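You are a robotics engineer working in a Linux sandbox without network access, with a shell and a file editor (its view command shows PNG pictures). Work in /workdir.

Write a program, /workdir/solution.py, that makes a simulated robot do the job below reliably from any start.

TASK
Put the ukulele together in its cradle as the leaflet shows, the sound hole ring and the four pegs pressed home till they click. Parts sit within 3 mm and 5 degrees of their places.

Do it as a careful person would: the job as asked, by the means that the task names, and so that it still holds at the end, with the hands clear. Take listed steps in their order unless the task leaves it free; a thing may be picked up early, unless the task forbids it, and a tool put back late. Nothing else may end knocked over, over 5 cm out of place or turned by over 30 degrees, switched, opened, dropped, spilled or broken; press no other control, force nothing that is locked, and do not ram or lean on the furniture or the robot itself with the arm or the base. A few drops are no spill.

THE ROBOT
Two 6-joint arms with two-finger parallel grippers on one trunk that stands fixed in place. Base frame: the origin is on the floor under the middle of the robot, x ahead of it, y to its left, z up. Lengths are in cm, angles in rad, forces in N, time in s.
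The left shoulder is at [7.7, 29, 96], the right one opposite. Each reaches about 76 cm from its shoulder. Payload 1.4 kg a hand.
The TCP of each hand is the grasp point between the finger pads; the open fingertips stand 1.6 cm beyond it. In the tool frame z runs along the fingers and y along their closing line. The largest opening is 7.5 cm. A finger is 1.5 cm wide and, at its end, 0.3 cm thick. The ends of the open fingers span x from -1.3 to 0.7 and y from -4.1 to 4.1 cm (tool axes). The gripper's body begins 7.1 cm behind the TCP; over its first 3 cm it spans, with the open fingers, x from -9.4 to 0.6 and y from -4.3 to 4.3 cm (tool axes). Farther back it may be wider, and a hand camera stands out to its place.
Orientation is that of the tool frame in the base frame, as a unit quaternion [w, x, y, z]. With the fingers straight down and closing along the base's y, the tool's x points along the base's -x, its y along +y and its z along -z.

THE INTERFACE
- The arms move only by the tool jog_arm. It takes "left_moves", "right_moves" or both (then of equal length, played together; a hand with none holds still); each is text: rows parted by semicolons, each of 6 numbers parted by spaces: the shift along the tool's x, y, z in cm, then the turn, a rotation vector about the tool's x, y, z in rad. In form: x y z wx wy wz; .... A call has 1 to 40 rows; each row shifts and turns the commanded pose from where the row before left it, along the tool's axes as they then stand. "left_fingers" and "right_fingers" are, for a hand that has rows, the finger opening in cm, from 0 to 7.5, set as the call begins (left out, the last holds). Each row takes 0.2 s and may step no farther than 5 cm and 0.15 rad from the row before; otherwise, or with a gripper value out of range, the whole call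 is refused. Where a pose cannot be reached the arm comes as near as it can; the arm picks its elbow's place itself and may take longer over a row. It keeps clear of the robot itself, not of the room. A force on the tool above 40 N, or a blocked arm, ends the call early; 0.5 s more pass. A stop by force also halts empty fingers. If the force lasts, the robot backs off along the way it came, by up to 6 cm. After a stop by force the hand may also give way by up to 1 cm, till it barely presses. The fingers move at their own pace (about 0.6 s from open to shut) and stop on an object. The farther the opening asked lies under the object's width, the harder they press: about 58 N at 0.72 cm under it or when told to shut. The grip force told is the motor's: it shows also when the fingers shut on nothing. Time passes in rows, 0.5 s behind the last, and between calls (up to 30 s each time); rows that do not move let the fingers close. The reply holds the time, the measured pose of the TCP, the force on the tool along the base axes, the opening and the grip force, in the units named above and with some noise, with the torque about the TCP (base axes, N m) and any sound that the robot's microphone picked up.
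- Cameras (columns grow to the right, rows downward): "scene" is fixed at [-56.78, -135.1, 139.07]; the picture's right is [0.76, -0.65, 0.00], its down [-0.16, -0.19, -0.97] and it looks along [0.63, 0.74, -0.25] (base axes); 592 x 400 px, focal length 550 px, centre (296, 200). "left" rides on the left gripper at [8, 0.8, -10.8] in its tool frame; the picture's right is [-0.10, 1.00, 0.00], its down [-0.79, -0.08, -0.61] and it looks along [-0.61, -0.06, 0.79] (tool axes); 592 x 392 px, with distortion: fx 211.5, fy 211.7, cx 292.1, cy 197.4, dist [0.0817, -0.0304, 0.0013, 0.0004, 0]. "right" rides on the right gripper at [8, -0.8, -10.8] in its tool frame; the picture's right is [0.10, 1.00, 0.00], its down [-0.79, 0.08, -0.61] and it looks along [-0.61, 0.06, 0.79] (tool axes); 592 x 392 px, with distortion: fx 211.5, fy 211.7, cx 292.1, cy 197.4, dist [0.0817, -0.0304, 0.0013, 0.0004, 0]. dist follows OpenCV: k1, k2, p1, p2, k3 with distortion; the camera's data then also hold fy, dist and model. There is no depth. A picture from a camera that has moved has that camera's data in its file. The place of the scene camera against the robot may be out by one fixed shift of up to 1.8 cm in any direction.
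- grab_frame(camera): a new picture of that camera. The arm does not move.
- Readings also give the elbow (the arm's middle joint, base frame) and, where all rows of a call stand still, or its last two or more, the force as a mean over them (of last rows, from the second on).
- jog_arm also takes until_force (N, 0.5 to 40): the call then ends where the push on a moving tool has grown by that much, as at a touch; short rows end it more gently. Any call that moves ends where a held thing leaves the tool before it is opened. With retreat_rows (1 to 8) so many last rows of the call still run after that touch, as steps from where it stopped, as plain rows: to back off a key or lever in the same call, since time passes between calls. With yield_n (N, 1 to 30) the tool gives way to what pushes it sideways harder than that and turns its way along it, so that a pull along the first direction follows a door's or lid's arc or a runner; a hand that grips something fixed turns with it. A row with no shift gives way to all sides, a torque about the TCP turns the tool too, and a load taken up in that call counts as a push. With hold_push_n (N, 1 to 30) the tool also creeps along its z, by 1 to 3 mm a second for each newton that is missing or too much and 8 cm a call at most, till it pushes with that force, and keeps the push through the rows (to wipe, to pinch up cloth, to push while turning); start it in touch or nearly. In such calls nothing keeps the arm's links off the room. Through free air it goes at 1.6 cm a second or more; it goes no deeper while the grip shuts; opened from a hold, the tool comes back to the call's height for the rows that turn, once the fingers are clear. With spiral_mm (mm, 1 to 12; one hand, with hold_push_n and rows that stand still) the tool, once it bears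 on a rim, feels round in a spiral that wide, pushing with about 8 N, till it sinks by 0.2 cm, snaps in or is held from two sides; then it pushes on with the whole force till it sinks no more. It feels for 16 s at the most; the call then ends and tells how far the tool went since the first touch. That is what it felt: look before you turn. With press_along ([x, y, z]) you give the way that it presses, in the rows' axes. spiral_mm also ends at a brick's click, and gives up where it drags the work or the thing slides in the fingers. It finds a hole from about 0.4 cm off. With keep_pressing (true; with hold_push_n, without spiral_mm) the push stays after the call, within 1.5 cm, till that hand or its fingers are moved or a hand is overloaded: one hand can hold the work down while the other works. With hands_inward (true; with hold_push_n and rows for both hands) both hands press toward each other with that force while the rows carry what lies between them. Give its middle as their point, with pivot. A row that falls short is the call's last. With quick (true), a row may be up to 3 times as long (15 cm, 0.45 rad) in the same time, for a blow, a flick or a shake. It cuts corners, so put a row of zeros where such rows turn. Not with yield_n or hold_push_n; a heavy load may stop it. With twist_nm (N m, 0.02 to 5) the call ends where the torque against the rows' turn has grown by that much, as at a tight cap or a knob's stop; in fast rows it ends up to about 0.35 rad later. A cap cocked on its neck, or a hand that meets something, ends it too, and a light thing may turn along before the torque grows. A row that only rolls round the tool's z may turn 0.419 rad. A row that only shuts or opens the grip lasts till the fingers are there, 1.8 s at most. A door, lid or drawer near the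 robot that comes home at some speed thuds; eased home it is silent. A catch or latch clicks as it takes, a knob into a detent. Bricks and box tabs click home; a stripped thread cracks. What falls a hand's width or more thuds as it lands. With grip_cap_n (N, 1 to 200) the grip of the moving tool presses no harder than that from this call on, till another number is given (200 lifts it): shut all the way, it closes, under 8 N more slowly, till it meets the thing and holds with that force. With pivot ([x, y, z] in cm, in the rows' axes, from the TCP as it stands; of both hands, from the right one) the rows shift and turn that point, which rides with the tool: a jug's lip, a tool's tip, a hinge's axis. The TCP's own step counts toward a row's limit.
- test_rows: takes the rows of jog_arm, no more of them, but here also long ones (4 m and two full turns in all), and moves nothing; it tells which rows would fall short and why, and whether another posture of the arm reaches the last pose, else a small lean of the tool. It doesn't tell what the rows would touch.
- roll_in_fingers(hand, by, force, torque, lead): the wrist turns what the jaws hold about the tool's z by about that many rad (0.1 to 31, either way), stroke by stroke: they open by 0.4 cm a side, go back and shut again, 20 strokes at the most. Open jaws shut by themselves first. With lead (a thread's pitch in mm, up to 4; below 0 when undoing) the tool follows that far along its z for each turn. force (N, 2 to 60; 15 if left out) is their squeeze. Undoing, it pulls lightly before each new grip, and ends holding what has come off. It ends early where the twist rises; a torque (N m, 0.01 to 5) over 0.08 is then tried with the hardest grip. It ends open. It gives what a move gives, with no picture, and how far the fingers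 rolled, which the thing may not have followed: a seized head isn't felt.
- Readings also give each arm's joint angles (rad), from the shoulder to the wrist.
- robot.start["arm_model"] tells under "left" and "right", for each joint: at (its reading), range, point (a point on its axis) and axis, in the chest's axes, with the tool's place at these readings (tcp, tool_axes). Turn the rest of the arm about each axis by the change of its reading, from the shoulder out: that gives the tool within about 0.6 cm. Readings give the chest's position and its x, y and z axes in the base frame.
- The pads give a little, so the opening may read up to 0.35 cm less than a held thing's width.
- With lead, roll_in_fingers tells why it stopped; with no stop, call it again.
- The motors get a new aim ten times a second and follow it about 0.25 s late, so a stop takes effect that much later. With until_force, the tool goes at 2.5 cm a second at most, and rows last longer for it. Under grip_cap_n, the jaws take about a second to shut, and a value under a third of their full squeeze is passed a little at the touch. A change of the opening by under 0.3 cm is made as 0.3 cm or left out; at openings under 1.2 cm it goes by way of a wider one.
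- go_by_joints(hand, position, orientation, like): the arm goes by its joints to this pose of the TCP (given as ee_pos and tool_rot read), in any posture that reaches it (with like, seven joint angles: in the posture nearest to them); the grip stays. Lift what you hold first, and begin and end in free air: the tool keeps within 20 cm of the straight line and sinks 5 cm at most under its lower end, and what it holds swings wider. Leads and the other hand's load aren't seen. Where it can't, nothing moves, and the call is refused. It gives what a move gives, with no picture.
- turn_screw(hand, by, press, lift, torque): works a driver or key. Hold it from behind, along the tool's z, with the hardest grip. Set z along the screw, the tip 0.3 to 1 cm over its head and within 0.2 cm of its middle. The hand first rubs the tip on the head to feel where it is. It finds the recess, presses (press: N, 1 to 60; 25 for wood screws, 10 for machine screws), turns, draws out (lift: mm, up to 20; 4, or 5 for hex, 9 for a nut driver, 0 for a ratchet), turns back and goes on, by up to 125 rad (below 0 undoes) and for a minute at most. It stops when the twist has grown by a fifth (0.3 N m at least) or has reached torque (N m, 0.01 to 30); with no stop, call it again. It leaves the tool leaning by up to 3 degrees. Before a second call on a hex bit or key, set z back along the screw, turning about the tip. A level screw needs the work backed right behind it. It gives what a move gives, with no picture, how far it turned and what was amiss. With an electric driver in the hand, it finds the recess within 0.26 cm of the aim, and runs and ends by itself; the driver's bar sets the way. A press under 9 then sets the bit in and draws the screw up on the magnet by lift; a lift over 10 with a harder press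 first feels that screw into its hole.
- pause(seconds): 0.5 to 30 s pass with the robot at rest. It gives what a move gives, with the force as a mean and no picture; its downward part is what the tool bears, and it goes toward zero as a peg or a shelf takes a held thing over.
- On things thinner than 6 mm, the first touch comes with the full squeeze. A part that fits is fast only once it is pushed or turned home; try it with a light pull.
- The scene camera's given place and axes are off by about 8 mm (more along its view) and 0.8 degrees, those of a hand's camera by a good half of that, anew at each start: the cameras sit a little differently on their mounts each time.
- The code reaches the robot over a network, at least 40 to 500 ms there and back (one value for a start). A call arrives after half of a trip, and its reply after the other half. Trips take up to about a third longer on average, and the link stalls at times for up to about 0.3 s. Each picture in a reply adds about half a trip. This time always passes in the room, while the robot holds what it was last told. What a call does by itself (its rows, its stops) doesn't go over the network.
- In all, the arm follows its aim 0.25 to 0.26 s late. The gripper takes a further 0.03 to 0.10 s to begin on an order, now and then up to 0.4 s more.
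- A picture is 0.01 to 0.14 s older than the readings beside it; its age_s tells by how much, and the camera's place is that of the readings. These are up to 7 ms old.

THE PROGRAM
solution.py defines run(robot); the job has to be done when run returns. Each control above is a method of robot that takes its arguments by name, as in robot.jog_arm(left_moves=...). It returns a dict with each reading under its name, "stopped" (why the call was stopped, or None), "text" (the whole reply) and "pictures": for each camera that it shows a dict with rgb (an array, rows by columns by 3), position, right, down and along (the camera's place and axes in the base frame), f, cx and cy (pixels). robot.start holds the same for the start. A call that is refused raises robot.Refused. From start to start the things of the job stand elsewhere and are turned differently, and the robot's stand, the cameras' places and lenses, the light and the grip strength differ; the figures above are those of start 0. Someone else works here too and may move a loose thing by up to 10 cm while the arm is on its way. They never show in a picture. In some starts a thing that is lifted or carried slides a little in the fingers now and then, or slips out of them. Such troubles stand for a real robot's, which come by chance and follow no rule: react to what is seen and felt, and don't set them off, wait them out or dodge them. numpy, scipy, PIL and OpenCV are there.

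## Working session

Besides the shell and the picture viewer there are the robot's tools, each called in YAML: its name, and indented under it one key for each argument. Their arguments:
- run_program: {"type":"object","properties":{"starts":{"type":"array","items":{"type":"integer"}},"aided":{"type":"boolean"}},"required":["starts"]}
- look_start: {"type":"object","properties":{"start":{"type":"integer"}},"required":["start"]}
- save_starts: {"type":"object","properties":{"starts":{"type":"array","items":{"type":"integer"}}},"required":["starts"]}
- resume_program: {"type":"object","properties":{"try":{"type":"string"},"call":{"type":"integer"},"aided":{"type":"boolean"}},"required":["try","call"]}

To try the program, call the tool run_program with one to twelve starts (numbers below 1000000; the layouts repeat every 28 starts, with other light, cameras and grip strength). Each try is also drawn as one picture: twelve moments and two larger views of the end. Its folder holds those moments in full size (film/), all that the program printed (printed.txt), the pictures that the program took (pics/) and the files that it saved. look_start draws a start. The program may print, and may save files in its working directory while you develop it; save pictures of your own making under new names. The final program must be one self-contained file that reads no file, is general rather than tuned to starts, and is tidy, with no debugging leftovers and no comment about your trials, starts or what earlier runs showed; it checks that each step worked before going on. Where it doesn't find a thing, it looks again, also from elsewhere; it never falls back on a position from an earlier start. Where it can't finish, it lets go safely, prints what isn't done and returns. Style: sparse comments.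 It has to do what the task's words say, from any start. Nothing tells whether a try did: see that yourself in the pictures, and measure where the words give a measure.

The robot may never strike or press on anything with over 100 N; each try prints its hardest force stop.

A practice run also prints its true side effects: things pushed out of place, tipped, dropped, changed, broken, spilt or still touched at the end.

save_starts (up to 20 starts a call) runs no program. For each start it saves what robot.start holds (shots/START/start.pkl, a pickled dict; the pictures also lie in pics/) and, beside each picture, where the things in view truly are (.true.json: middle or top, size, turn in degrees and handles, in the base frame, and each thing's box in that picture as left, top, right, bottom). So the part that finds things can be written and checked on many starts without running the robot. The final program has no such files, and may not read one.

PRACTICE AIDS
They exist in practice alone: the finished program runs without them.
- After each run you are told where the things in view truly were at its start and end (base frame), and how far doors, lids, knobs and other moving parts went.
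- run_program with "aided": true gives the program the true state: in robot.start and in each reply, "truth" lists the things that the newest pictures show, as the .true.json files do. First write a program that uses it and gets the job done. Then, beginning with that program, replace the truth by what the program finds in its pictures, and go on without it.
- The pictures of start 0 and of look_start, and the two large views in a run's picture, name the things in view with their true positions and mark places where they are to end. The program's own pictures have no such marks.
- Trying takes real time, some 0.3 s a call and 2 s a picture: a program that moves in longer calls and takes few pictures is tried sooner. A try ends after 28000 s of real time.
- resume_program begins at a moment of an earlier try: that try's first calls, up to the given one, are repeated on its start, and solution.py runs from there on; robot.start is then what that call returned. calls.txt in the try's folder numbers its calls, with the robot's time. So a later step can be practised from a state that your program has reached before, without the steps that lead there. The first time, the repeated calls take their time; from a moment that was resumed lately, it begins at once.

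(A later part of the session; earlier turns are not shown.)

```bash
cd /workdir/dev; cat src/d_arm.py src/e_find.py
```

```text
# ---------------------------------------------------------------- arms

LINKS, ELBOW_SET, TOOL = np.array([26.39, 25.22, 7.38]), .2407, np.array([4.4, 0, 16.63])
LIMITS = np.array([(-2.583, 3.019), (-1.535, 2.059), (ELBOW_SET, 3.054), (-1.535, 1.535), (.035, 3.106), (-2.059, 2.059)])
STIFFNESS = np.array([8000, 8000, 8000, 1000, 1000, 1000])  # N cm per rad
FRICTION = np.array([5.5, 12, 4.5, 4, 4.5, 5]) / 1000  # rad by which a joint trails its command
PLAY = np.array([1.2, 1.5, 2, 4.5, 4.5, 3]) / 1000
SWIVEL, BACKLASH = np.eye(6)[0], .0027
SIDES = dict(left=1, right=-1)


class Trouble(Exception):
    """A step went wrong; the job looks anew and tries again."""


def shoulder(side):
    return np.array([6, 30 * side, 95.98])


def forward(side, q):
    swivel, pitch = rot(-side * q[0] * Z), np.cumsum(q[1:4]) - (0, ELBOW_SET, 0)
    wrist = shoulder(side) + swivel @ (2 + LINKS @ np.sin(pitch), 0, LINKS @ np.cos(pitch))
    R = swivel @ rot(pitch[2] * Y) @ rot(-side * (q[4] - np.pi / 2) * X) @ rot(-side * q[5] * Z)
    return pose(wrist + R @ TOOL, R)


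def backward(side, T):
    """Joint angles for one or many tool poses; the elbow is straight where a pose is too far."""
    R = T[..., :3, :3]
    x, y, z = np.moveaxis(T[..., :3, 3] - R @ TOOL - shoulder(side), -1, 0)
    swivel = np.arctan2(y, x)
    c, s = np.cos(swivel)[..., None], np.sin(swivel)[..., None]
    out, across = c * R[..., 0, :] + s * R[..., 1, :], c * R[..., 1, :] - s * R[..., 0, :]
    pitch = (np.arctan2(out[..., 2], R[..., 2, 2]) + np.pi / 2) % (2 * np.pi) - np.pi / 2
    r, z = np.hypot(x, y) - 2 - LINKS[2] * np.sin(pitch), z - LINKS[2] * np.cos(pitch)
    a, b = LINKS[:2]
    bend = np.arccos(np.clip((r * r + z * z - a * a - b * b) / (2 * a * b), -1, 1))
    lift = np.arctan2(r, z) - np.arctan2(b * np.sin(bend), a + b * np.cos(bend))
    return np.stack([-side * swivel, lift, bend + ELBOW_SET, pitch - lift - bend - ELBOW_SET,
                     np.pi / 2 + side * np.arcsin(np.clip(across[..., 2], -1, 1)),
                     -side * np.arctan2(across[..., 0], across[..., 1])], -1)


def leeway(q):
    """How far, in rad, the nearest joint is from its limit; the elbow has to stay a little bent."""
    return np.minimum(q - LIMITS[:, 0] - (0, 0, .2, 0, 0, 0), LIMITS[:, 1] - q).min(-1)


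def jacobian(function, x):
    T = function(x)
    return np.array([gap(T, function(x + 1e-5 * e)) for e in np.eye(len(x))]).T / 1e-5


def leaning(heading, lean):
    """The tool's turn with the camera behind the fingers, which lean forward from straight down."""
    return rot(heading * Z) @ rot(-lean * Y) @ np.diag([-1., 1, -1])


def camera_pose(picture):
    axes = Rotation.from_matrix(np.array([picture['right'], picture['down'], picture['along']]).T)
    return pose(picture['position'], axes.as_matrix())


def eased(count):
    return (1 - np.cos(np.arange(1, count + 1) * np.pi / count)) / 2


class Arm:
    """One arm. Its true pose is the read one plus errors that are learnt from every picture:
    the base's place, joint offsets, the tool's seat, the swivel's backlash and the joints' momentary play.

    `aim` holds the joint angles that the present command would give in free air.
    """

    def __init__(self, robot, name):
        self.robot, self.name, self.side = robot, name, SIDES[name]
        self.errors = np.r_[-59, -13, -74.9, np.zeros(19)]
        self.cov = np.diag(np.r_[10, 10, .6, .02, .02, .02, .07, .05, .05, [.1] * 3, [.008] * 3, .001, PLAY] ** 2)
        self.swivel = self.slack = 0
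        self.read(robot.start)
        self.aim, self.lead, self.held, self.heard = self.q, np.zeros(6), None, ''
        self.mount = inv(forward(self.side, self.q - BACKLASH * self.slack * SWIVEL)) @ camera_pose(robot.start['pictures'][name])

    def read(self, reply):
        self.opening = reply[self.name + '_opening']
        q = np.delete(reply[self.name + '_joint angles'], 2)
        J = jacobian(lambda q: pose(forward(self.side, q)[:3, 3]), q)[:3]
        q += J.T @ np.linalg.solve(J @ J.T + 200 * np.eye(3), reply[self.name + '_ee_pos'] - forward(self.side, q)[:3, 3])
        self.slack = np.clip(self.slack - (q[0] - self.swivel) / max(BACKLASH + self.errors[15], .0005), -1, 1)
        self.swivel, self.q = q[0], q + BACKLASH * self.slack * SWIVEL

    def offsets(self, errors):
        return errors[3:9] + errors[15] * self.slack * SWIVEL + errors[16:]

    def pose_at(self, q, errors=None):
        e = self.errors if errors is None else errors
        return moved(forward(self.side, q + self.offsets(e)) @ step(e[9:15]), e[:3])

    @property
    def T(self):
        return self.pose_at(self.q)

    def joints(self, T):
        T = T @ inv(step(self.errors[9:15]))
        T[..., :3, 3] -= self.errors[:3]
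        q = backward(self.side, T)
        return np.where(q[..., 2:3] > ELBOW_SET, q - self.offsets(self.errors), q)

    def doubt(self):
        H = jacobian(lambda e: self.pose_at(self.q, e), self.errors)
        return H, H @ self.cov @ H.T

    def learn(self, T, cov):
        self.errors[16:] = 0
        H, before = self.doubt()
        before = before + spread(.003, .01)
        for _ in range(4):
            self.errors = self.errors + self.cov @ H.T @ np.linalg.solve(before, gap(self.T, T))
        after = self.cov - self.cov @ H.T @ np.linalg.solve(before + cov + spread(.05, .1), H @ self.cov)
        self.cov[:16, :16] = after[:16, :16]

    def send(self, commands, opening, rest):
        poses = [forward(self.side, commands[0])]
        for a, b in zip(commands, commands[1:]):
            d = gap(forward(self.side, a), forward(self.side, b))
            poses += [forward(self.side, c) for c in np.linspace(a, b, 2 + int(max(norm(d[:3]) / 4, norm(d[3:]) / .13)))[1:]]
        rows = [gap(A, B) for A, B in zip(poses, poses[1:])] + [np.zeros(6)] * rest
        fingers = {} if opening is None else {self.name + '_fingers': float(np.clip(opening, 0, 7.5))}
        for k in range(0, len(rows), 40):
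            text = ';'.join(' '.join('%.5f' % n for n in row) for row in rows[k:k + 40])
            reply = self.robot.jog_arm(**{self.name + '_moves': text}, **fingers)
            self.read(reply)
            self.heard += reply['text'].lower()
            self.force = reply[self.name + '_contact_force'] #DEV
            [log('    !', l) for l in reply['text'].split('\n') if not l.startswith(('left_', 'right_', 'time_s', 'chest', 'left joints allow', 'right joints allow', 'stops so far', 'head pan'))] #DEV
            if reply['stopped'] or 'as far as the arm can' in reply['text']:
                self.aim, self.lead = self.q, np.zeros(6)
                raise Trouble('the %s arm was stopped: %s' % (self.name, reply['stopped'] or 'out of reach'))

    def drive(self, path, opening=None, rest=1, loaded=False):
        """Follows joint angles, leading each joint by its friction."""
        start, commands = self.q, [self.aim + self.lead]
        before = self.aim, self.lead #DEV
        for q in path:
            self.lead = np.clip(self.lead + 3 * (q - self.aim), -FRICTION, FRICTION)
            self.aim = q
            commands.append(q + self.lead)
        self.send(commands, opening, rest)
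        TRACE.append((self.name, loaded, start, *before, self.aim, self.lead, self.q)) #DEV
        if not loaded:
            moved = ((self.q - start) * np.sign(self.lead) > .002) & (abs(self.lead) > .9 * FRICTION)
            self.lead = np.where(moved, self.lead, np.clip(self.lead + self.aim - self.q, -FRICTION, FRICTION))
            self.aim = self.q

    def swing(self, q, opening=None):
        d = gap(self.T, self.pose_at(q))
        count = 2 + int(max(norm(d[:3]) / 2.5, norm(d[3:]) / .085, abs(q - self.q).max() / .085))
        self.drive(self.aim + eased(count)[:, None] * (q - self.aim), opening, rest=2)

    def line(self, T, pace=1., opening=None, loaded=False):
        start = self.pose_at(self.aim)
        d = gap(start, T)
        count = 1 + int(max(norm(d[:3]) / pace, norm(d[3:]) / (.05 * pace)))
        path = self.joints(np.array([start @ step(share * d) for share in eased(count)]))
        if leeway(path[-1]) < -.15:
            raise Trouble('a pose is out of reach of the %s arm' % self.name)
        self.drive(path, opening, loaded=loaded)

    def miss(self, T, points, way):
        """How far points of the tool are from where pose T wants them; less counts along the way."""
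        off = apply(self.T, points) - apply(T, points)
        return max(norm(off - .7 * np.outer(off @ way, way)).max(), 4 * norm(gap(T, self.T)[3:]))

    def settle(self, T, points, way, tolerance, tries=8):
        for k in range(tries):
            if self.miss(T, points, way) < tolerance * (1 + k / tries):
                return
            self.line(T)

    def grip(self, opening):
        self.drive([], opening, rest=2, loaded=True)

    def short_of(self, T, points, way):
        return np.mean((apply(T, points) - apply(self.T, points)) @ way)

    def advance(self, T, points, way, beyond=0., stride=.25, steer_till=-9., patience=.9):
        """Goes along the way to pose T in small steps, steering sideways until it is `steer_till` short.

        Ends `beyond` past T, or where the tool has stood still while its command went on by `patience`.
        Returns whether it was held back.
        """
        mark, stalled = self.short_of(T, points, way), 0
        while True:
            left = self.short_of(T, points, way)
            log('  adv', left, stalled, (apply(self.T, points) - apply(moved(T, -left * way), points)).ravel(), gap(T, self.T)[3:] / DEG) #DEV
            if left < mark - .12:
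                mark, stalled = left, 0
            if left < .04 - beyond or stalled > patience:
                return stalled > patience
            onward = min(stride, max(left + beyond, .15))
            stalled += onward
            here, ahead = self.joints(np.array([moved(T, -d * way) for d in (left, left - onward)]))
            self.drive([self.aim + ahead - here + .8 * (here - self.q) * (left > steer_till)], loaded=True)

    def press(self, T, point, way, limit):
        """From a touch, pushes with a point of the tool, ever harder, till it clicks or about `limit` N are reached.

        The soft joints are commanded ahead by what the force bends them, so that the push stays straight.
        """
        on_line = lambda: self.joints(moved(T, -self.short_of(T, point[None], way) * way))
        before = on_line()
        for _ in range(int(limit / 2)):
            if 'click' in self.heard:
                break
            q = on_line()
            J = jacobian(lambda q: pose(apply(self.pose_at(q), point)), q)[:3]
            self.drive([self.aim + q - before + .6 * (q - self.q) + J.T @ (2 * way) / STIFFNESS], loaded=True)
            log('  press', 2 * _ + 2, apply(T, point) - apply(self.T, point), gap(T, self.T)[3:] / DEG, np.array(self.force)) #DEV
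            before = q
        return 'click' in self.heard

    def relax(self):
        while abs(self.aim - self.q).max() > .04:
            self.drive(np.linspace(self.aim, self.q, 4)[1:], loaded=True)
        self.drive([self.q])
TRACE = [] #DEV
# ---------------------------------------------------------------- finding

def rays_of(view, stride):
    height, width = view.rgb.shape[:2]
    pixels = np.stack(np.meshgrid(np.arange(0, width, stride), np.arange(0, height, stride)), -1).astype(float)
    camera = np.array([[view.f[0], 0, view.centre[0]], [0, view.f[1], view.centre[1]], [0, 0, 1]])
    return cv2.undistortPoints(pixels.reshape(-1, 1, 2), camera, np.array(view.dist, float)).reshape(pixels.shape)


def sampled(view, image, points):
    """The image's values where points in the camera's axes show; zero outside."""
    u = points[..., :2] / np.maximum(points[..., 2:], .1)
    return cv2.remap(image.astype(np.float32), view.pixels(u).astype(np.float32), None, cv2.INTER_LINEAR)


def align_by_colour(view, hand, seed):
    """Brings a view that is far off near enough for the edges to take over."""
    cost, u = view.cost[:, ::8, ::8], rays_of(view, 8).reshape(-1, 2)
    rays = np.c_[u, np.ones(len(u))].astype(np.float32)
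    chosen = np.isinf(view.cast(hand, u)[0]) & (unit(rays) @ (view.T @ view.mount)[2, :3] < -.3) & (cost.min(0) < 8).ravel()
    material, rays = cost.argmin(0).ravel()[chosen], rays[chosen]
    on_felt = np.select([material == FELT, np.isin(material, (WOOD, DARK))], [1, -.05], -.4)
    on_body = np.select([material == FELT, material == WOOD], [-1, .6], 0)
    random, cov = np.random.default_rng(seed), view.cov
    for blur in np.geomspace(2, .3, 12):
        guesses = random.multivariate_normal(np.zeros(6), cov, 500)
        cameras = np.array([view.T @ step(guess) @ view.mount for guess in guesses], np.float32)
        way = np.moveaxis(cameras[:, :3, :3] @ rays.T, 1, 0)
        origin = cameras[:, :3, 3].T[..., None]
        (x, y), top = (origin[:2] + way[:2] * (z - origin[2]) / np.minimum(way[2], -.01) for z in (0, TOP))
        board = np.minimum(16 - abs(x + 6.5), 40 - abs(y + 14))
        body = np.max([r - np.hypot(p[0], p[1] - middle) for p in ((x, y), top) for middle, r in ((4.6, 7.5), (-6.3, 5.8))], 0)
        score = np.clip(board / blur, -1, 1) @ on_felt + np.clip(body / blur, -1, 1) @ on_body
        best = guesses[np.argsort(-score)[:30]]
        view.T, cov = view.T @ step(best.mean(0)), np.cov(best.T) + .15 * cov


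def agreement(result, things):
    count = sum(result[t][1] for t in things)
    return sum(result[t][0] * result[t][1] for t in things) / max(count, 1e-6), count


def unexplained(view, things, thin):
    """For each material, how much each pixel speaks for something of it that is not among the things.

    Thin parts are told by their contrast with the surroundings, which holds in the hand's shadow too.
    """
    u = rays_of(view, 2)
    _, owner, material, _ = view.cast(things, u.reshape(-1, 2))
    full = lambda image: cv2.resize(image.reshape(u.shape[:2]).astype(np.uint8), view.rgb.shape[1::-1], interpolation=cv2.INTER_NEAREST)
    grown = lambda mask, size: cv2.dilate(full(mask), np.ones((size, size), np.uint8)) > 0
    if thin:
        light = np.uint8(np.log(cv2.GaussianBlur(view.rgb.sum(2), (0, 0), .5) + 18) * 38)
        contrast = (light.astype(np.float32) - cv2.medianBlur(light, 19)) / 38
        bare = ~grown(~np.array([t.name in ('board', 'table', 'body') for t in things] + [False])[owner], 4)
        return {BONE: np.clip(10 * contrast - .5, -2, 4) * bare, BLACK: np.clip(-7 * contrast - .5, -2, 4) * bare}
    known = np.full(view.rgb.shape[:2], 6, np.float32)
    for m in np.unique(material):
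        known = np.where(grown(material == m, 3), np.minimum(known, view.cost[m]), known)
    return np.clip(known - view.cost, -3, 4) * ~full(np.isin(material, (HAND, ROOM))).astype(bool)


def template(shape, turn):
    """Points and materials of a lying part's upper faces, and points round it."""
    corners = shape.edges[:, 0] @ turn.T
    low, high = corners.min(0), corners.max(0)
    grid = np.stack(np.meshgrid(*[np.arange(low[k] - 1.25, high[k] + 1.3, .1) for k in (0, 1)]), -1)
    rays = np.c_[grid.reshape(-1, 2), np.full(grid[..., 0].size, -300.)]
    depth, face = shape.cast(300 * turn[2], rays @ turn)
    inside = np.isfinite(depth)
    away = cv2.distanceTransform((~inside).reshape(grid.shape[:2]).astype(np.uint8), cv2.DIST_L2, 3).ravel()
    random = np.random.default_rng(0)
    top, around = (random.choice(np.flatnonzero(m), n) for m, n in ((inside, 110), ((away > 7) & (away < 11), 50)))
    materials = shape.materials[face[top]]
    return (np.c_[rays[top, :2], 300 * (1 - depth[top]) - low[2]], materials,
            np.c_[rays[around, :2], np.full(50, (high[2] - low[2]) / 2)], np.bincount(materials).argmax(), -low[2])


def candidates(view, evidence, shape, turn, floor, count):
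    """The likeliest poses of a part that lies at some height, turned any way about the vertical."""
    cell, pad = .2, 160
    top, materials, around, main, rise = template(shape, turn)
    plan = np.stack(np.meshgrid(np.arange(-34, 18, cell), np.arange(-64, 42, cell), indexing='ij'), -1)
    to_camera, maps = inv(view.T @ view.mount), {}
    keys = [(m, z, 1) for m, z in zip(materials, np.round(2 * top[:, 2] - .4) / 2)] + [(main, z, -1) for z in around[:, 2]]
    for m, z, sign in set(keys):
        seen = sampled(view, evidence[m], apply(to_camera, np.dstack([plan, np.full(plan.shape[:2], floor + z)])))
        maps[m, z, sign] = np.pad(seen / len(top) if sign > 0 else -.7 * np.maximum(seen, 0) / len(around), pad)
    size = norm(shape.high - shape.low)
    yaws, stride = np.arange(0, 360, 3 if size > 15 else 10) * DEG, 2 if size > 5 else 1
    score = np.zeros((len(yaws), *plan[::stride, ::stride].shape[:2]), np.float32)
    for total, yaw in zip(score, yaws):
        for key, (i, j) in zip(keys, np.round(np.r_[top, around] @ rot(yaw * Z)[:2].T / cell).astype(int) + pad):
            total += maps[key][i:i + plan.shape[0]:stride, j:j + plan.shape[1]:stride]
    for _ in range(count):
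        k, i, j = np.unravel_index(score.argmax(), score.shape)
        if score[k, i, j] < .3:
            return
        yield pose((*plan[stride * i, stride * j], floor + rise), rot(yaws[k] * Z) @ turn)
        score[np.cos(yaws - yaws[k]) > 0, max(i - 5, 0):i + 6, max(j - 5, 0):j + 6] = 0


def presence(view, things, part):
    """About 1 if the picture has the colours of the part and 0 if those behind it; and the share of it in view."""
    corners = apply(view.frame(part), part.shape.edges[:, 0])
    u = np.clip(corners[:, :2] / np.maximum(corners[:, 2:], 1), -1.8, 1.8)
    grid = np.stack(np.meshgrid(*np.linspace(u.min(0) - .035, u.max(0) + .035, 80).T), -1)
    u, inside = grid.reshape(-1, 2), view.within(grid, 1).ravel()
    front, covered, _, colour = view.cast([part], u)
    back, _, material, behind = view.cast([t for t in things if t is not part], u)
    shown, seen = inside & (front < back + .05) & (covered == 0), view.colours(grid).reshape(-1, 3)
    around = inside & (covered < 0) & ~np.isin(material, (HAND, ROOM, DARK))
    if shown.sum() < 5 or around.sum() < 20:
        return 0., 0.
    gain = np.median((seen[around] + 5) / (behind[around] + 5), 0)
    gain = np.sqrt(gain * gain.mean())
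    wanted, found = (np.log((c + 25) / (behind[shown] + 25)) for c in (colour[shown], seen[shown] / gain))
    return (wanted * found).sum() / ((wanted ** 2).sum() + .01), shown.sum() / (covered == 0).sum()
```

```bash
cd /workdir/dev; cat src/f_parts.py src/g_space.py
```

```text
# ---------------------------------------------------------------- the kit

CAMERA = np.array([8, 0, -10.8])
HALF_TURNS = [pose(turn=rot(np.pi * axis)) for axis in (0 * Z, Z, X, Y)]
RESTING = {kind: [rot(angle * DEG * X) for angle in dict(neck=[5], nut=[0, 90], saddle=[0, 90]).get(kind, [0])] for kind in SHAPES}
HOLDERS = dict(neck=[pose((-16.5, -17.95, NECK_DEPTH))], fretboard=[pose((-18, 19.41, .8))], nut=[pose((-3.5, 20.5, .75))],
               saddle=[pose((4, 20.5, .75))], peg=[pose((x, -44.4, 1.6), rot(np.pi / 2 * Z)) for x in PEG_RESTS])
SYMMETRIES = dict(ring=[pose(turn=rot(a * DEG * Z)) for a in range(0, 360, 15)], peg=HALF_TURNS[::2], nut=HALF_TURNS[:2], saddle=HALF_TURNS[:2])


class Part(Thing):
    def __init__(self, kind):
        super().__init__(kind, SHAPES[kind])
        self.found, self.flat, self.seat, self.not_at = False, False, None, []
        self.middle = (self.shape.low + self.shape.high) / 2

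    def doubt(self, shift, turn, upright=True):
        """Covariance of the pose from deviations about the part's middle, in the axes it is given in or its own."""
        R = self.T[:3, :3].T if upright else np.eye(3)
        A = np.block([[R, np.cross(np.eye(3), self.middle) @ R], [np.zeros((3, 3)), R]])
        return A @ spread(shift, turn) @ A.T

    def loosen(self, shift, turn):
        """Allows for a move; a part that lies flat can only slide."""
        freedom = .08 if self.flat else 1
        self.cov = self.cov + self.doubt((shift, shift, shift * freedom), (turn * freedom, turn * freedom, turn))

    def floor(self):
        """The height of the board, the table or the body, if all of the part is over one of them."""
        x, y, _ = apply(self.T, self.shape.points).T
        if (abs(x) < 8).all() and (abs(y) < 12).all():
            return TOP
        over = (abs(x + 6.5) < 16) & (abs(y + 14) < 40)
        return 0 if over.all() else None if over.any() else TABLE_Z

    def kept_out(self):
        x, y, _ = apply(self.T, self.middle)
        return any(x0 < x < x1 and y0 < y < y1 for x0, x1, y0, y1, _ in KEEP_OUT)


class Seat:
    """Where a part belongs on its carrier. It goes in along `way` and engages `entry` cm before it is home;
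    it may be let go `short` of that. `probes` are the points of the part that have to meet."""

    def __init__(self, kind, carrier, T, entry, short, probes, way=-Z):
        self.kind, self.carrier, self.local, self.entry, self.short = kind, carrier, T, entry, short
        self.probes, self.local_way, self.clicked = np.array(probes, float), way, False

    @property
    def T(self):
        return self.carrier.T @ self.local

    @property
    def way(self):
        return self.T[:3, :3] @ self.local_way


def seats_of(body, neck, bridge):
    """In the leaflet's order."""
    seats = [Seat('neck', body, pose((0, -12, TOP)), NECK_DEPTH, .3, [(0, 0, -NECK_DEPTH), (0, 1.5, -NECK_DEPTH)]),
             Seat('fretboard', neck, pose(), .52, .28, [(0, y, 0) for y in NECK_PINS]),
             Seat('nut', neck, pose((0, np.mean(GROOVE), -.32)), .84, .25, [(-1.8, 0, 0), (1.8, 0, 0)]),
             Seat('ring', body, pose((0, SOUND_HOLE_Y, TOP)), .78, .6, [(0, 0, -.78)]),
             Seat('bridge', body, pose((0, BRIDGE_PIN[1], TOP)), .52, .28, [(-BRIDGE_PIN[0], 0, 0), (BRIDGE_PIN[0], 0, 0)]),
             Seat('saddle', bridge, pose((0, -.51, .3)), .5, .28, [(-2.2, 0, 0), (2.2, 0, 0)])]
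    for k in (0, 2, 1, 3):
        T = pose((0, PEG_HOLES[k], PEG_HOLE_Z)) @ HALF_TURNS[k % 2] @ pose((4.38 - HEAD_HALF) * X)
        seats.append(Seat('peg', neck, T, 4.38, .9, [(0, 0, 0)], X))
    return seats


class Grasps:
    """Poses of the tool in a part's axes, with the part's width between the pads, a cost,
    the part's axis that points up, and whether the grasp serves to fit the part."""

    def __init__(self, kind):
        self.rows = []
        getattr(self, kind)()
        self.T, self.width, self.cost, self.up, self.final = map(np.array, zip(*self.rows))

    def add(self, centre, closing, width, height, bite, cost=0., tilts=(0,), tilt_cost=0., up=Z, final=True, watch=None):
        """Grasps across a section of the part; the fingers end `bite` below its top, lean about
        their closing line and may be tilted about the part's length."""
        pad = np.array([(x, 0, z) for z in np.linspace(-1, 1.5, 26) for x in np.linspace(-.6 - .86 * (1.5 - z), .6, 15)])
        for y, tilt, lean in itertools.product((closing, -closing), sorted({s * t for t in tilts for s in (-1, 1)}), np.arange(-60, 61, 7.5)):
            B = np.array([np.cross(up, y), y, -up]).T @ rot(tilt * DEG * X)
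            c, s, turned = np.cos(tilt * DEG), abs(np.sin(tilt * DEG)), pad @ rot(lean * DEG * Y).T
            depth = turned[:, 2] - turned[:, 2].max() + bite
            shift = (-turned[(depth > 0) & (depth < height), 0].mean(), 0, (width * s - height * c) / 2 + bite - turned[:, 2].max())
            T = pose(centre + B @ shift, B @ rot(lean * DEG * Y))
            unseen = watch is not None and not 0 < np.arctan2(*((apply(inv(T), watch) - CAMERA)[::2] * (-1, 1))) < 50 * DEG
            self.rows.append((T, width * c + height * s, cost + tilt_cost * abs(tilt) + (lean / 55) ** 2 + 1.2 * unseen, up, final))

    def neck(self):
        for y in (-2.5, -4, -6, -9, -12):
            self.add((0, y, -.35), X, 4.4 + .044 * y, .7, 1.2, .25 * abs(y + 3.5), (0, 7, 14, 21, 28, 35), .06, watch=(0, 1.2, 0))

    def fretboard(self):
        for y in (-2.5, -5, -7.5, -10, -12.5):
            self.add((0, y, .26), X, 4.38 + .046 * y, .52, .48, .1 * abs(y + 7.5), (0, 7), .08)

    def strip(self, length, thickness, bite):
        self.add((0, 0, .55), Y, thickness, 1.1, bite)
        self.add((0, 0, .55), X, length, 1.1, .6, 1.)
        for up in (Y, -Y):
            self.add((0, 0, .55), X, length, thickness, thickness - .02, 1., up=up, final=False)

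    def nut(self):
        self.strip(3.6, .51, .45)

    def saddle(self):
        self.strip(4.4, .3, .55)

    def ring(self):
        for a in range(0, 180, 15):
            self.add((0, 0, .16), rot(a * DEG * Z)[0], 5.6, .32, .6)

    def bridge(self):
        self.add((0, 0, .4), Y, 2.18, .8, .62)
        self.add((0, 0, .4), X, 6.8, .8, .62, 2.)
        for x in (-1.6, 1.6):
            self.add((x, 0, .4), Y, 2.18, .8, .62, .6)

    def peg(self):
        self.add((-6.3, 0, 0), Y, 1.9, .64, .62, 0, (0, 8, 16), .07)
        self.add((-3.1, 0, 0), Y, .65, .65, .62, .5, (0, 12, 24, 36), .02, final=False)


GRASPS = {kind: Grasps(kind) for kind in SHAPES if kind != 'body'}
# ---------------------------------------------------------------- room to move

CELL, CORNER, GRID = .1, np.array([-45, -80]), (750, 1350)
MARGINS = (.1, .2, .4, .8)
# The leaflet, and the leads that lie on either side of the board: x, y and height.
KEEP_OUT = ((15.5, 19, -34, 9, 4), (19, 30, -34, 9, 25), (-1.2, 30, 29.7, 55, .4), (-1.2, 30, -80, -57.6, .4))


def cells(points):
    i, j = np.moveaxis(((points[..., :2] - CORNER) / CELL).astype(int), -1, 0)
    return np.clip(i, 0, GRID[0] - 1), np.clip(j, 0, GRID[1] - 1)


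def stamp(heights, shape, T):
    corners = apply(T, shape.points)
    (i0, i1), (j0, j1) = cells(np.array([corners.min(0) - .3, corners.max(0) + .5]))
    plan = np.stack(np.meshgrid(np.arange(i0, i1), np.arange(j0, j1), indexing='ij'), -1)
    eye = corners.mean(0) + 300 * Z
    rays = np.c_[(plan.reshape(-1, 2) + .5) * CELL + CORNER - eye[:2], np.full(plan.size // 2, -300.)]
    depth = shape.cast(apply(inv(T), eye), rays @ T[:3, :3])[0].reshape(plan.shape[:2])
    heights[i0:i1, j0:j1] = np.maximum(heights[i0:i1, j0:j1], eye[2] - 300 * depth)


def fixed_heights():
    heights = np.full(GRID, TABLE_Z, np.float32)
    for x0, x1, y0, y1, z in ((-22.5, 9.5, -54, 26, 0), *KEEP_OUT):
        (i0, i1), (j0, j1) = cells(np.array([(x0, y0), (x1, y1)]))
        heights[i0:i1 + 1, j0:j1 + 1] = z
    for name, shape in [*FIXTURES.items(), ('body', SHAPES['body'])]:
        if name not in ('table', 'board'):
            stamp(heights, shape, np.eye(4))
    return heights


def hand_points():
    """Points on the fingertips and on the rest of the hand; the fourth number is the side that they open to."""
    def finger(levels):
        for z, side in itertools.product(levels, (-1, 1)):
            back, thick = (np.interp(z, (-5.5, -1.13, 1.49), values) for values in ((-6.25, -2.84, -.58), (2.56, .73, .26)))
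            yield from ((x, side * y, z, side) for x in np.linspace(back, .62, 3 if z > -2 else 4) for y in (0, thick))

    carriers = [(x, side * 3.3, z, side) for x in (-9, -6, -3, .9) for z in (-6, -9) for side in (-1, 1)]
    palm = [(x, y, z, 0) for x in (-9.4, -4, .9) for y in (-4.7, -1.6, 1.6, 4.7) for z in (-7, -10)]
    camera = [(x, y, z, 0) for x, z in ((4, -11), (7, -10), (9, -9.8), (10.4, -11.4), (10, -13)) for y in (-2, 0, 2)]
    return np.array(list(finger((1.49, .9, .1)))), np.array([*finger((-1.13, -2.5, -4, -5.5)), *carriers, *palm, *camera])


FIXED_HEIGHTS = fixed_heights()
TIPS, HULL = hand_points()


class Space:
    """The heights of all that is in the way, widened by several margins."""

    def __init__(self, placed):
        self.heights = FIXED_HEIGHTS.copy()
        for shape, T in placed:
            stamp(self.heights, shape, T)
        widened = lambda r: cv2.dilate(self.heights, np.ones((2 * round(r / CELL) + 1,) * 2, np.uint8))
        self.fine = [widened(r) - .04 for r in MARGINS]
        self.coarse = [widened(3 * r) + 1.5 * r for r in MARGINS]

    @staticmethod
    def clear(maps, points):
        """How many of the margins each set of points keeps."""
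        where = cells(points)
        return sum((points[..., 2] > m[where]).all(-1) for m in maps)

    def room(self, arm, T, opening, load=np.zeros((0, 3))):
        place = lambda p: p @ np.swapaxes(T[:, :3, :3], 1, 2) + T[:, None, :3, 3]
        opened = lambda p: place(p[:, :3] + np.multiply.outer(opening * np.ones(len(T)) / 2, np.outer(p[:, 3], Y)))
        wrist = place(-TOOL[None])
        ahead = unit((wrist - shoulder(arm.side) - arm.errors[:3]) * (1, 1, 0))
        ahead = unit(np.cross(np.cross(T[:, None, :3, 2], ahead), T[:, None, :3, 2]))
        motors = [wrist + reach * ahead + 4 * d for reach in (0, 6) for d in (-Z, X, -X, Y, -Y)]
        return np.minimum(self.clear(self.fine, np.concatenate([opened(TIPS), place(load)], 1)),
                          self.clear(self.coarse, np.concatenate([opened(HULL), *motors], 1)))


# ---------------------------------------------------------------- planning

GAP, HOVER = .6, 5.5
CRAMPED = np.array([np.inf, 2.2, 1, .3, 0])
Route = collections.namedtuple('Route', 'cost arm grasp target')


def opening_for(width, gap=GAP):
    return np.minimum(width + 2 * gap, 7.5)


def strain(arm, poses, checks=()):
    """Cost of holding each of many stacks of tool poses; infinite out of reach or in collision."""
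    slack = np.min([leeway(arm.joints(T)) for T in poses], 0)
    cost = np.where(slack > .02, 14 * np.maximum(.35 - slack, 0) ** 2, np.inf)
    for space, T, opening in checks:
        able = np.isfinite(cost)
        cost[able] += CRAMPED[space.room(arm, T[able], np.broadcast_to(opening, cost.shape)[able])] / len(checks)
    return cost


def strain_lying(arm, grasps, chosen, T, space=None):
    """Cost of the chosen grasps on a part that lies at T (one pose or many)."""
    tool = T[..., None, :, :] @ grasps.T[chosen]
    checks = [(space, backed(tool, d), opening_for(grasps.width[chosen])) for d in ((0, 1.2) if space else ())]
    return strain(arm, [tool, backed(tool, HOVER), moved(tool, 2.5 * Z)], checks)


def strain_seated(arm, seat, space):
    """For each grasp, the least cost of fitting the part with it, and the part's turn in the seat for that."""
    grasps, turns = GRASPS[seat.kind], np.array(SYMMETRIES.get(seat.kind, [np.eye(4)]))
    tool = (seat.T @ turns)[:, None] @ grasps.T
    ends = [moved(tool, -d * seat.way) for d in (seat.short, seat.entry + 1)]
    opening = opening_for(grasps.width, .35)
    cost = strain(arm, [tool, ends[1], backed(ends[0], 3)], [(space, T, opening) for T in ends])
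    cost[:, ~grasps.final] = np.inf
    return cost.min(0), turns[cost.argmin(0)]


def free_spots(part, space):
    """Poses in which the part can be put down on the board, and what it costs that they are cramped."""
    turn = RESTING[part.name][0]
    points = (part.shape.points - part.middle) @ turn.T
    height = -points[:, 2].min()
    spots = np.array([pose((x, y, height), rot(a * DEG * Z) @ turn) @ pose(-part.middle)
                      for x in np.arange(-20, -4, 3) for y in np.arange(-40, 23, 3) for a in range(0, 360, 30)])
    points = part.shape.points[::1 + len(points) // 150] @ np.swapaxes(spots[:, :3, :3], 1, 2) + spots[:, None, :3, 3]
    on_board = (abs(points[..., :2] - (-6.5, -14)) < (15, 39)).all((1, 2))
    room = space.clear(space.coarse, points + 1.25 * Z) * (space.clear(space.fine, points + .1 * Z) == 4) * on_board
    return spots[room > 0], CRAMPED[room[room > 0]] / 2


def plan(arms, part, seat, now, then, avoid):
    """The best next move of a part: into its seat, or to a spot on the board from which that is easier.

    `now` is the space for this move, `then` the one in which the part will be fitted.
    """
    grasps = GRASPS[part.name]
    upright = np.flatnonzero(grasps.up @ part.T[2, :3] > .6)
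    take, fit, routes = {}, {}, [Route(np.inf, None, None, None)]
    for arm in arms:
        take[arm] = np.full(len(grasps.T), np.inf)
        take[arm][upright] = (grasps.cost + avoid(arm))[upright] + strain_lying(arm, grasps, upright, part.T, now)
        fit[arm], turns = strain_seated(arm, seat, then)
        direct = take[arm] + fit[arm]
        if then is not now:
            direct[upright] += strain_lying(arm, grasps, upright, part.T, then) - strain_lying(arm, grasps, upright, part.T, now).clip(0, 99)
        k = direct.argmin()
        routes.append(Route(direct[k], arm, k, (seat, turns[k])))
        fit[arm] = fit[arm] + grasps.cost + np.where(grasps.up[:, 2] > .6, 0, np.inf)
    best = min(routes, key=lambda route: route.cost)
    if best.cost < 3.5:
        return best

    def leg(costs, spots, space=None):
        table = np.full((len(spots), len(arms), len(grasps.T)), np.inf)
        for k, arm in enumerate(arms):
            chosen = np.argsort(costs[arm])[:60]
            table[:, k, chosen] = costs[arm][chosen] + strain_lying(arm, grasps, chosen, spots, space)
        return table.reshape(len(spots), len(arms) * len(grasps.T))

    spots, extra = free_spots(part, then)
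    extra = extra + 2.5 + .004 * norm(apply(part.T, part.middle) - spots[:, :3, :3] @ part.middle - spots[:, :3, 3])
    first = np.argsort(extra + leg(take, spots).min(1) + leg(fit, spots).min(1))[:80]
    put, total = leg(take, spots[first], now), extra[first] + leg(fit, spots[first], then).min(1)
    for spot, costs, rest in zip(spots[first], put, total):
        k, grasp = divmod(costs.argmin(), len(grasps.T))
        routes.append(Route(costs.min() + rest, arms[k], grasp, spot))
    return min(routes, key=lambda route: route.cost)
```

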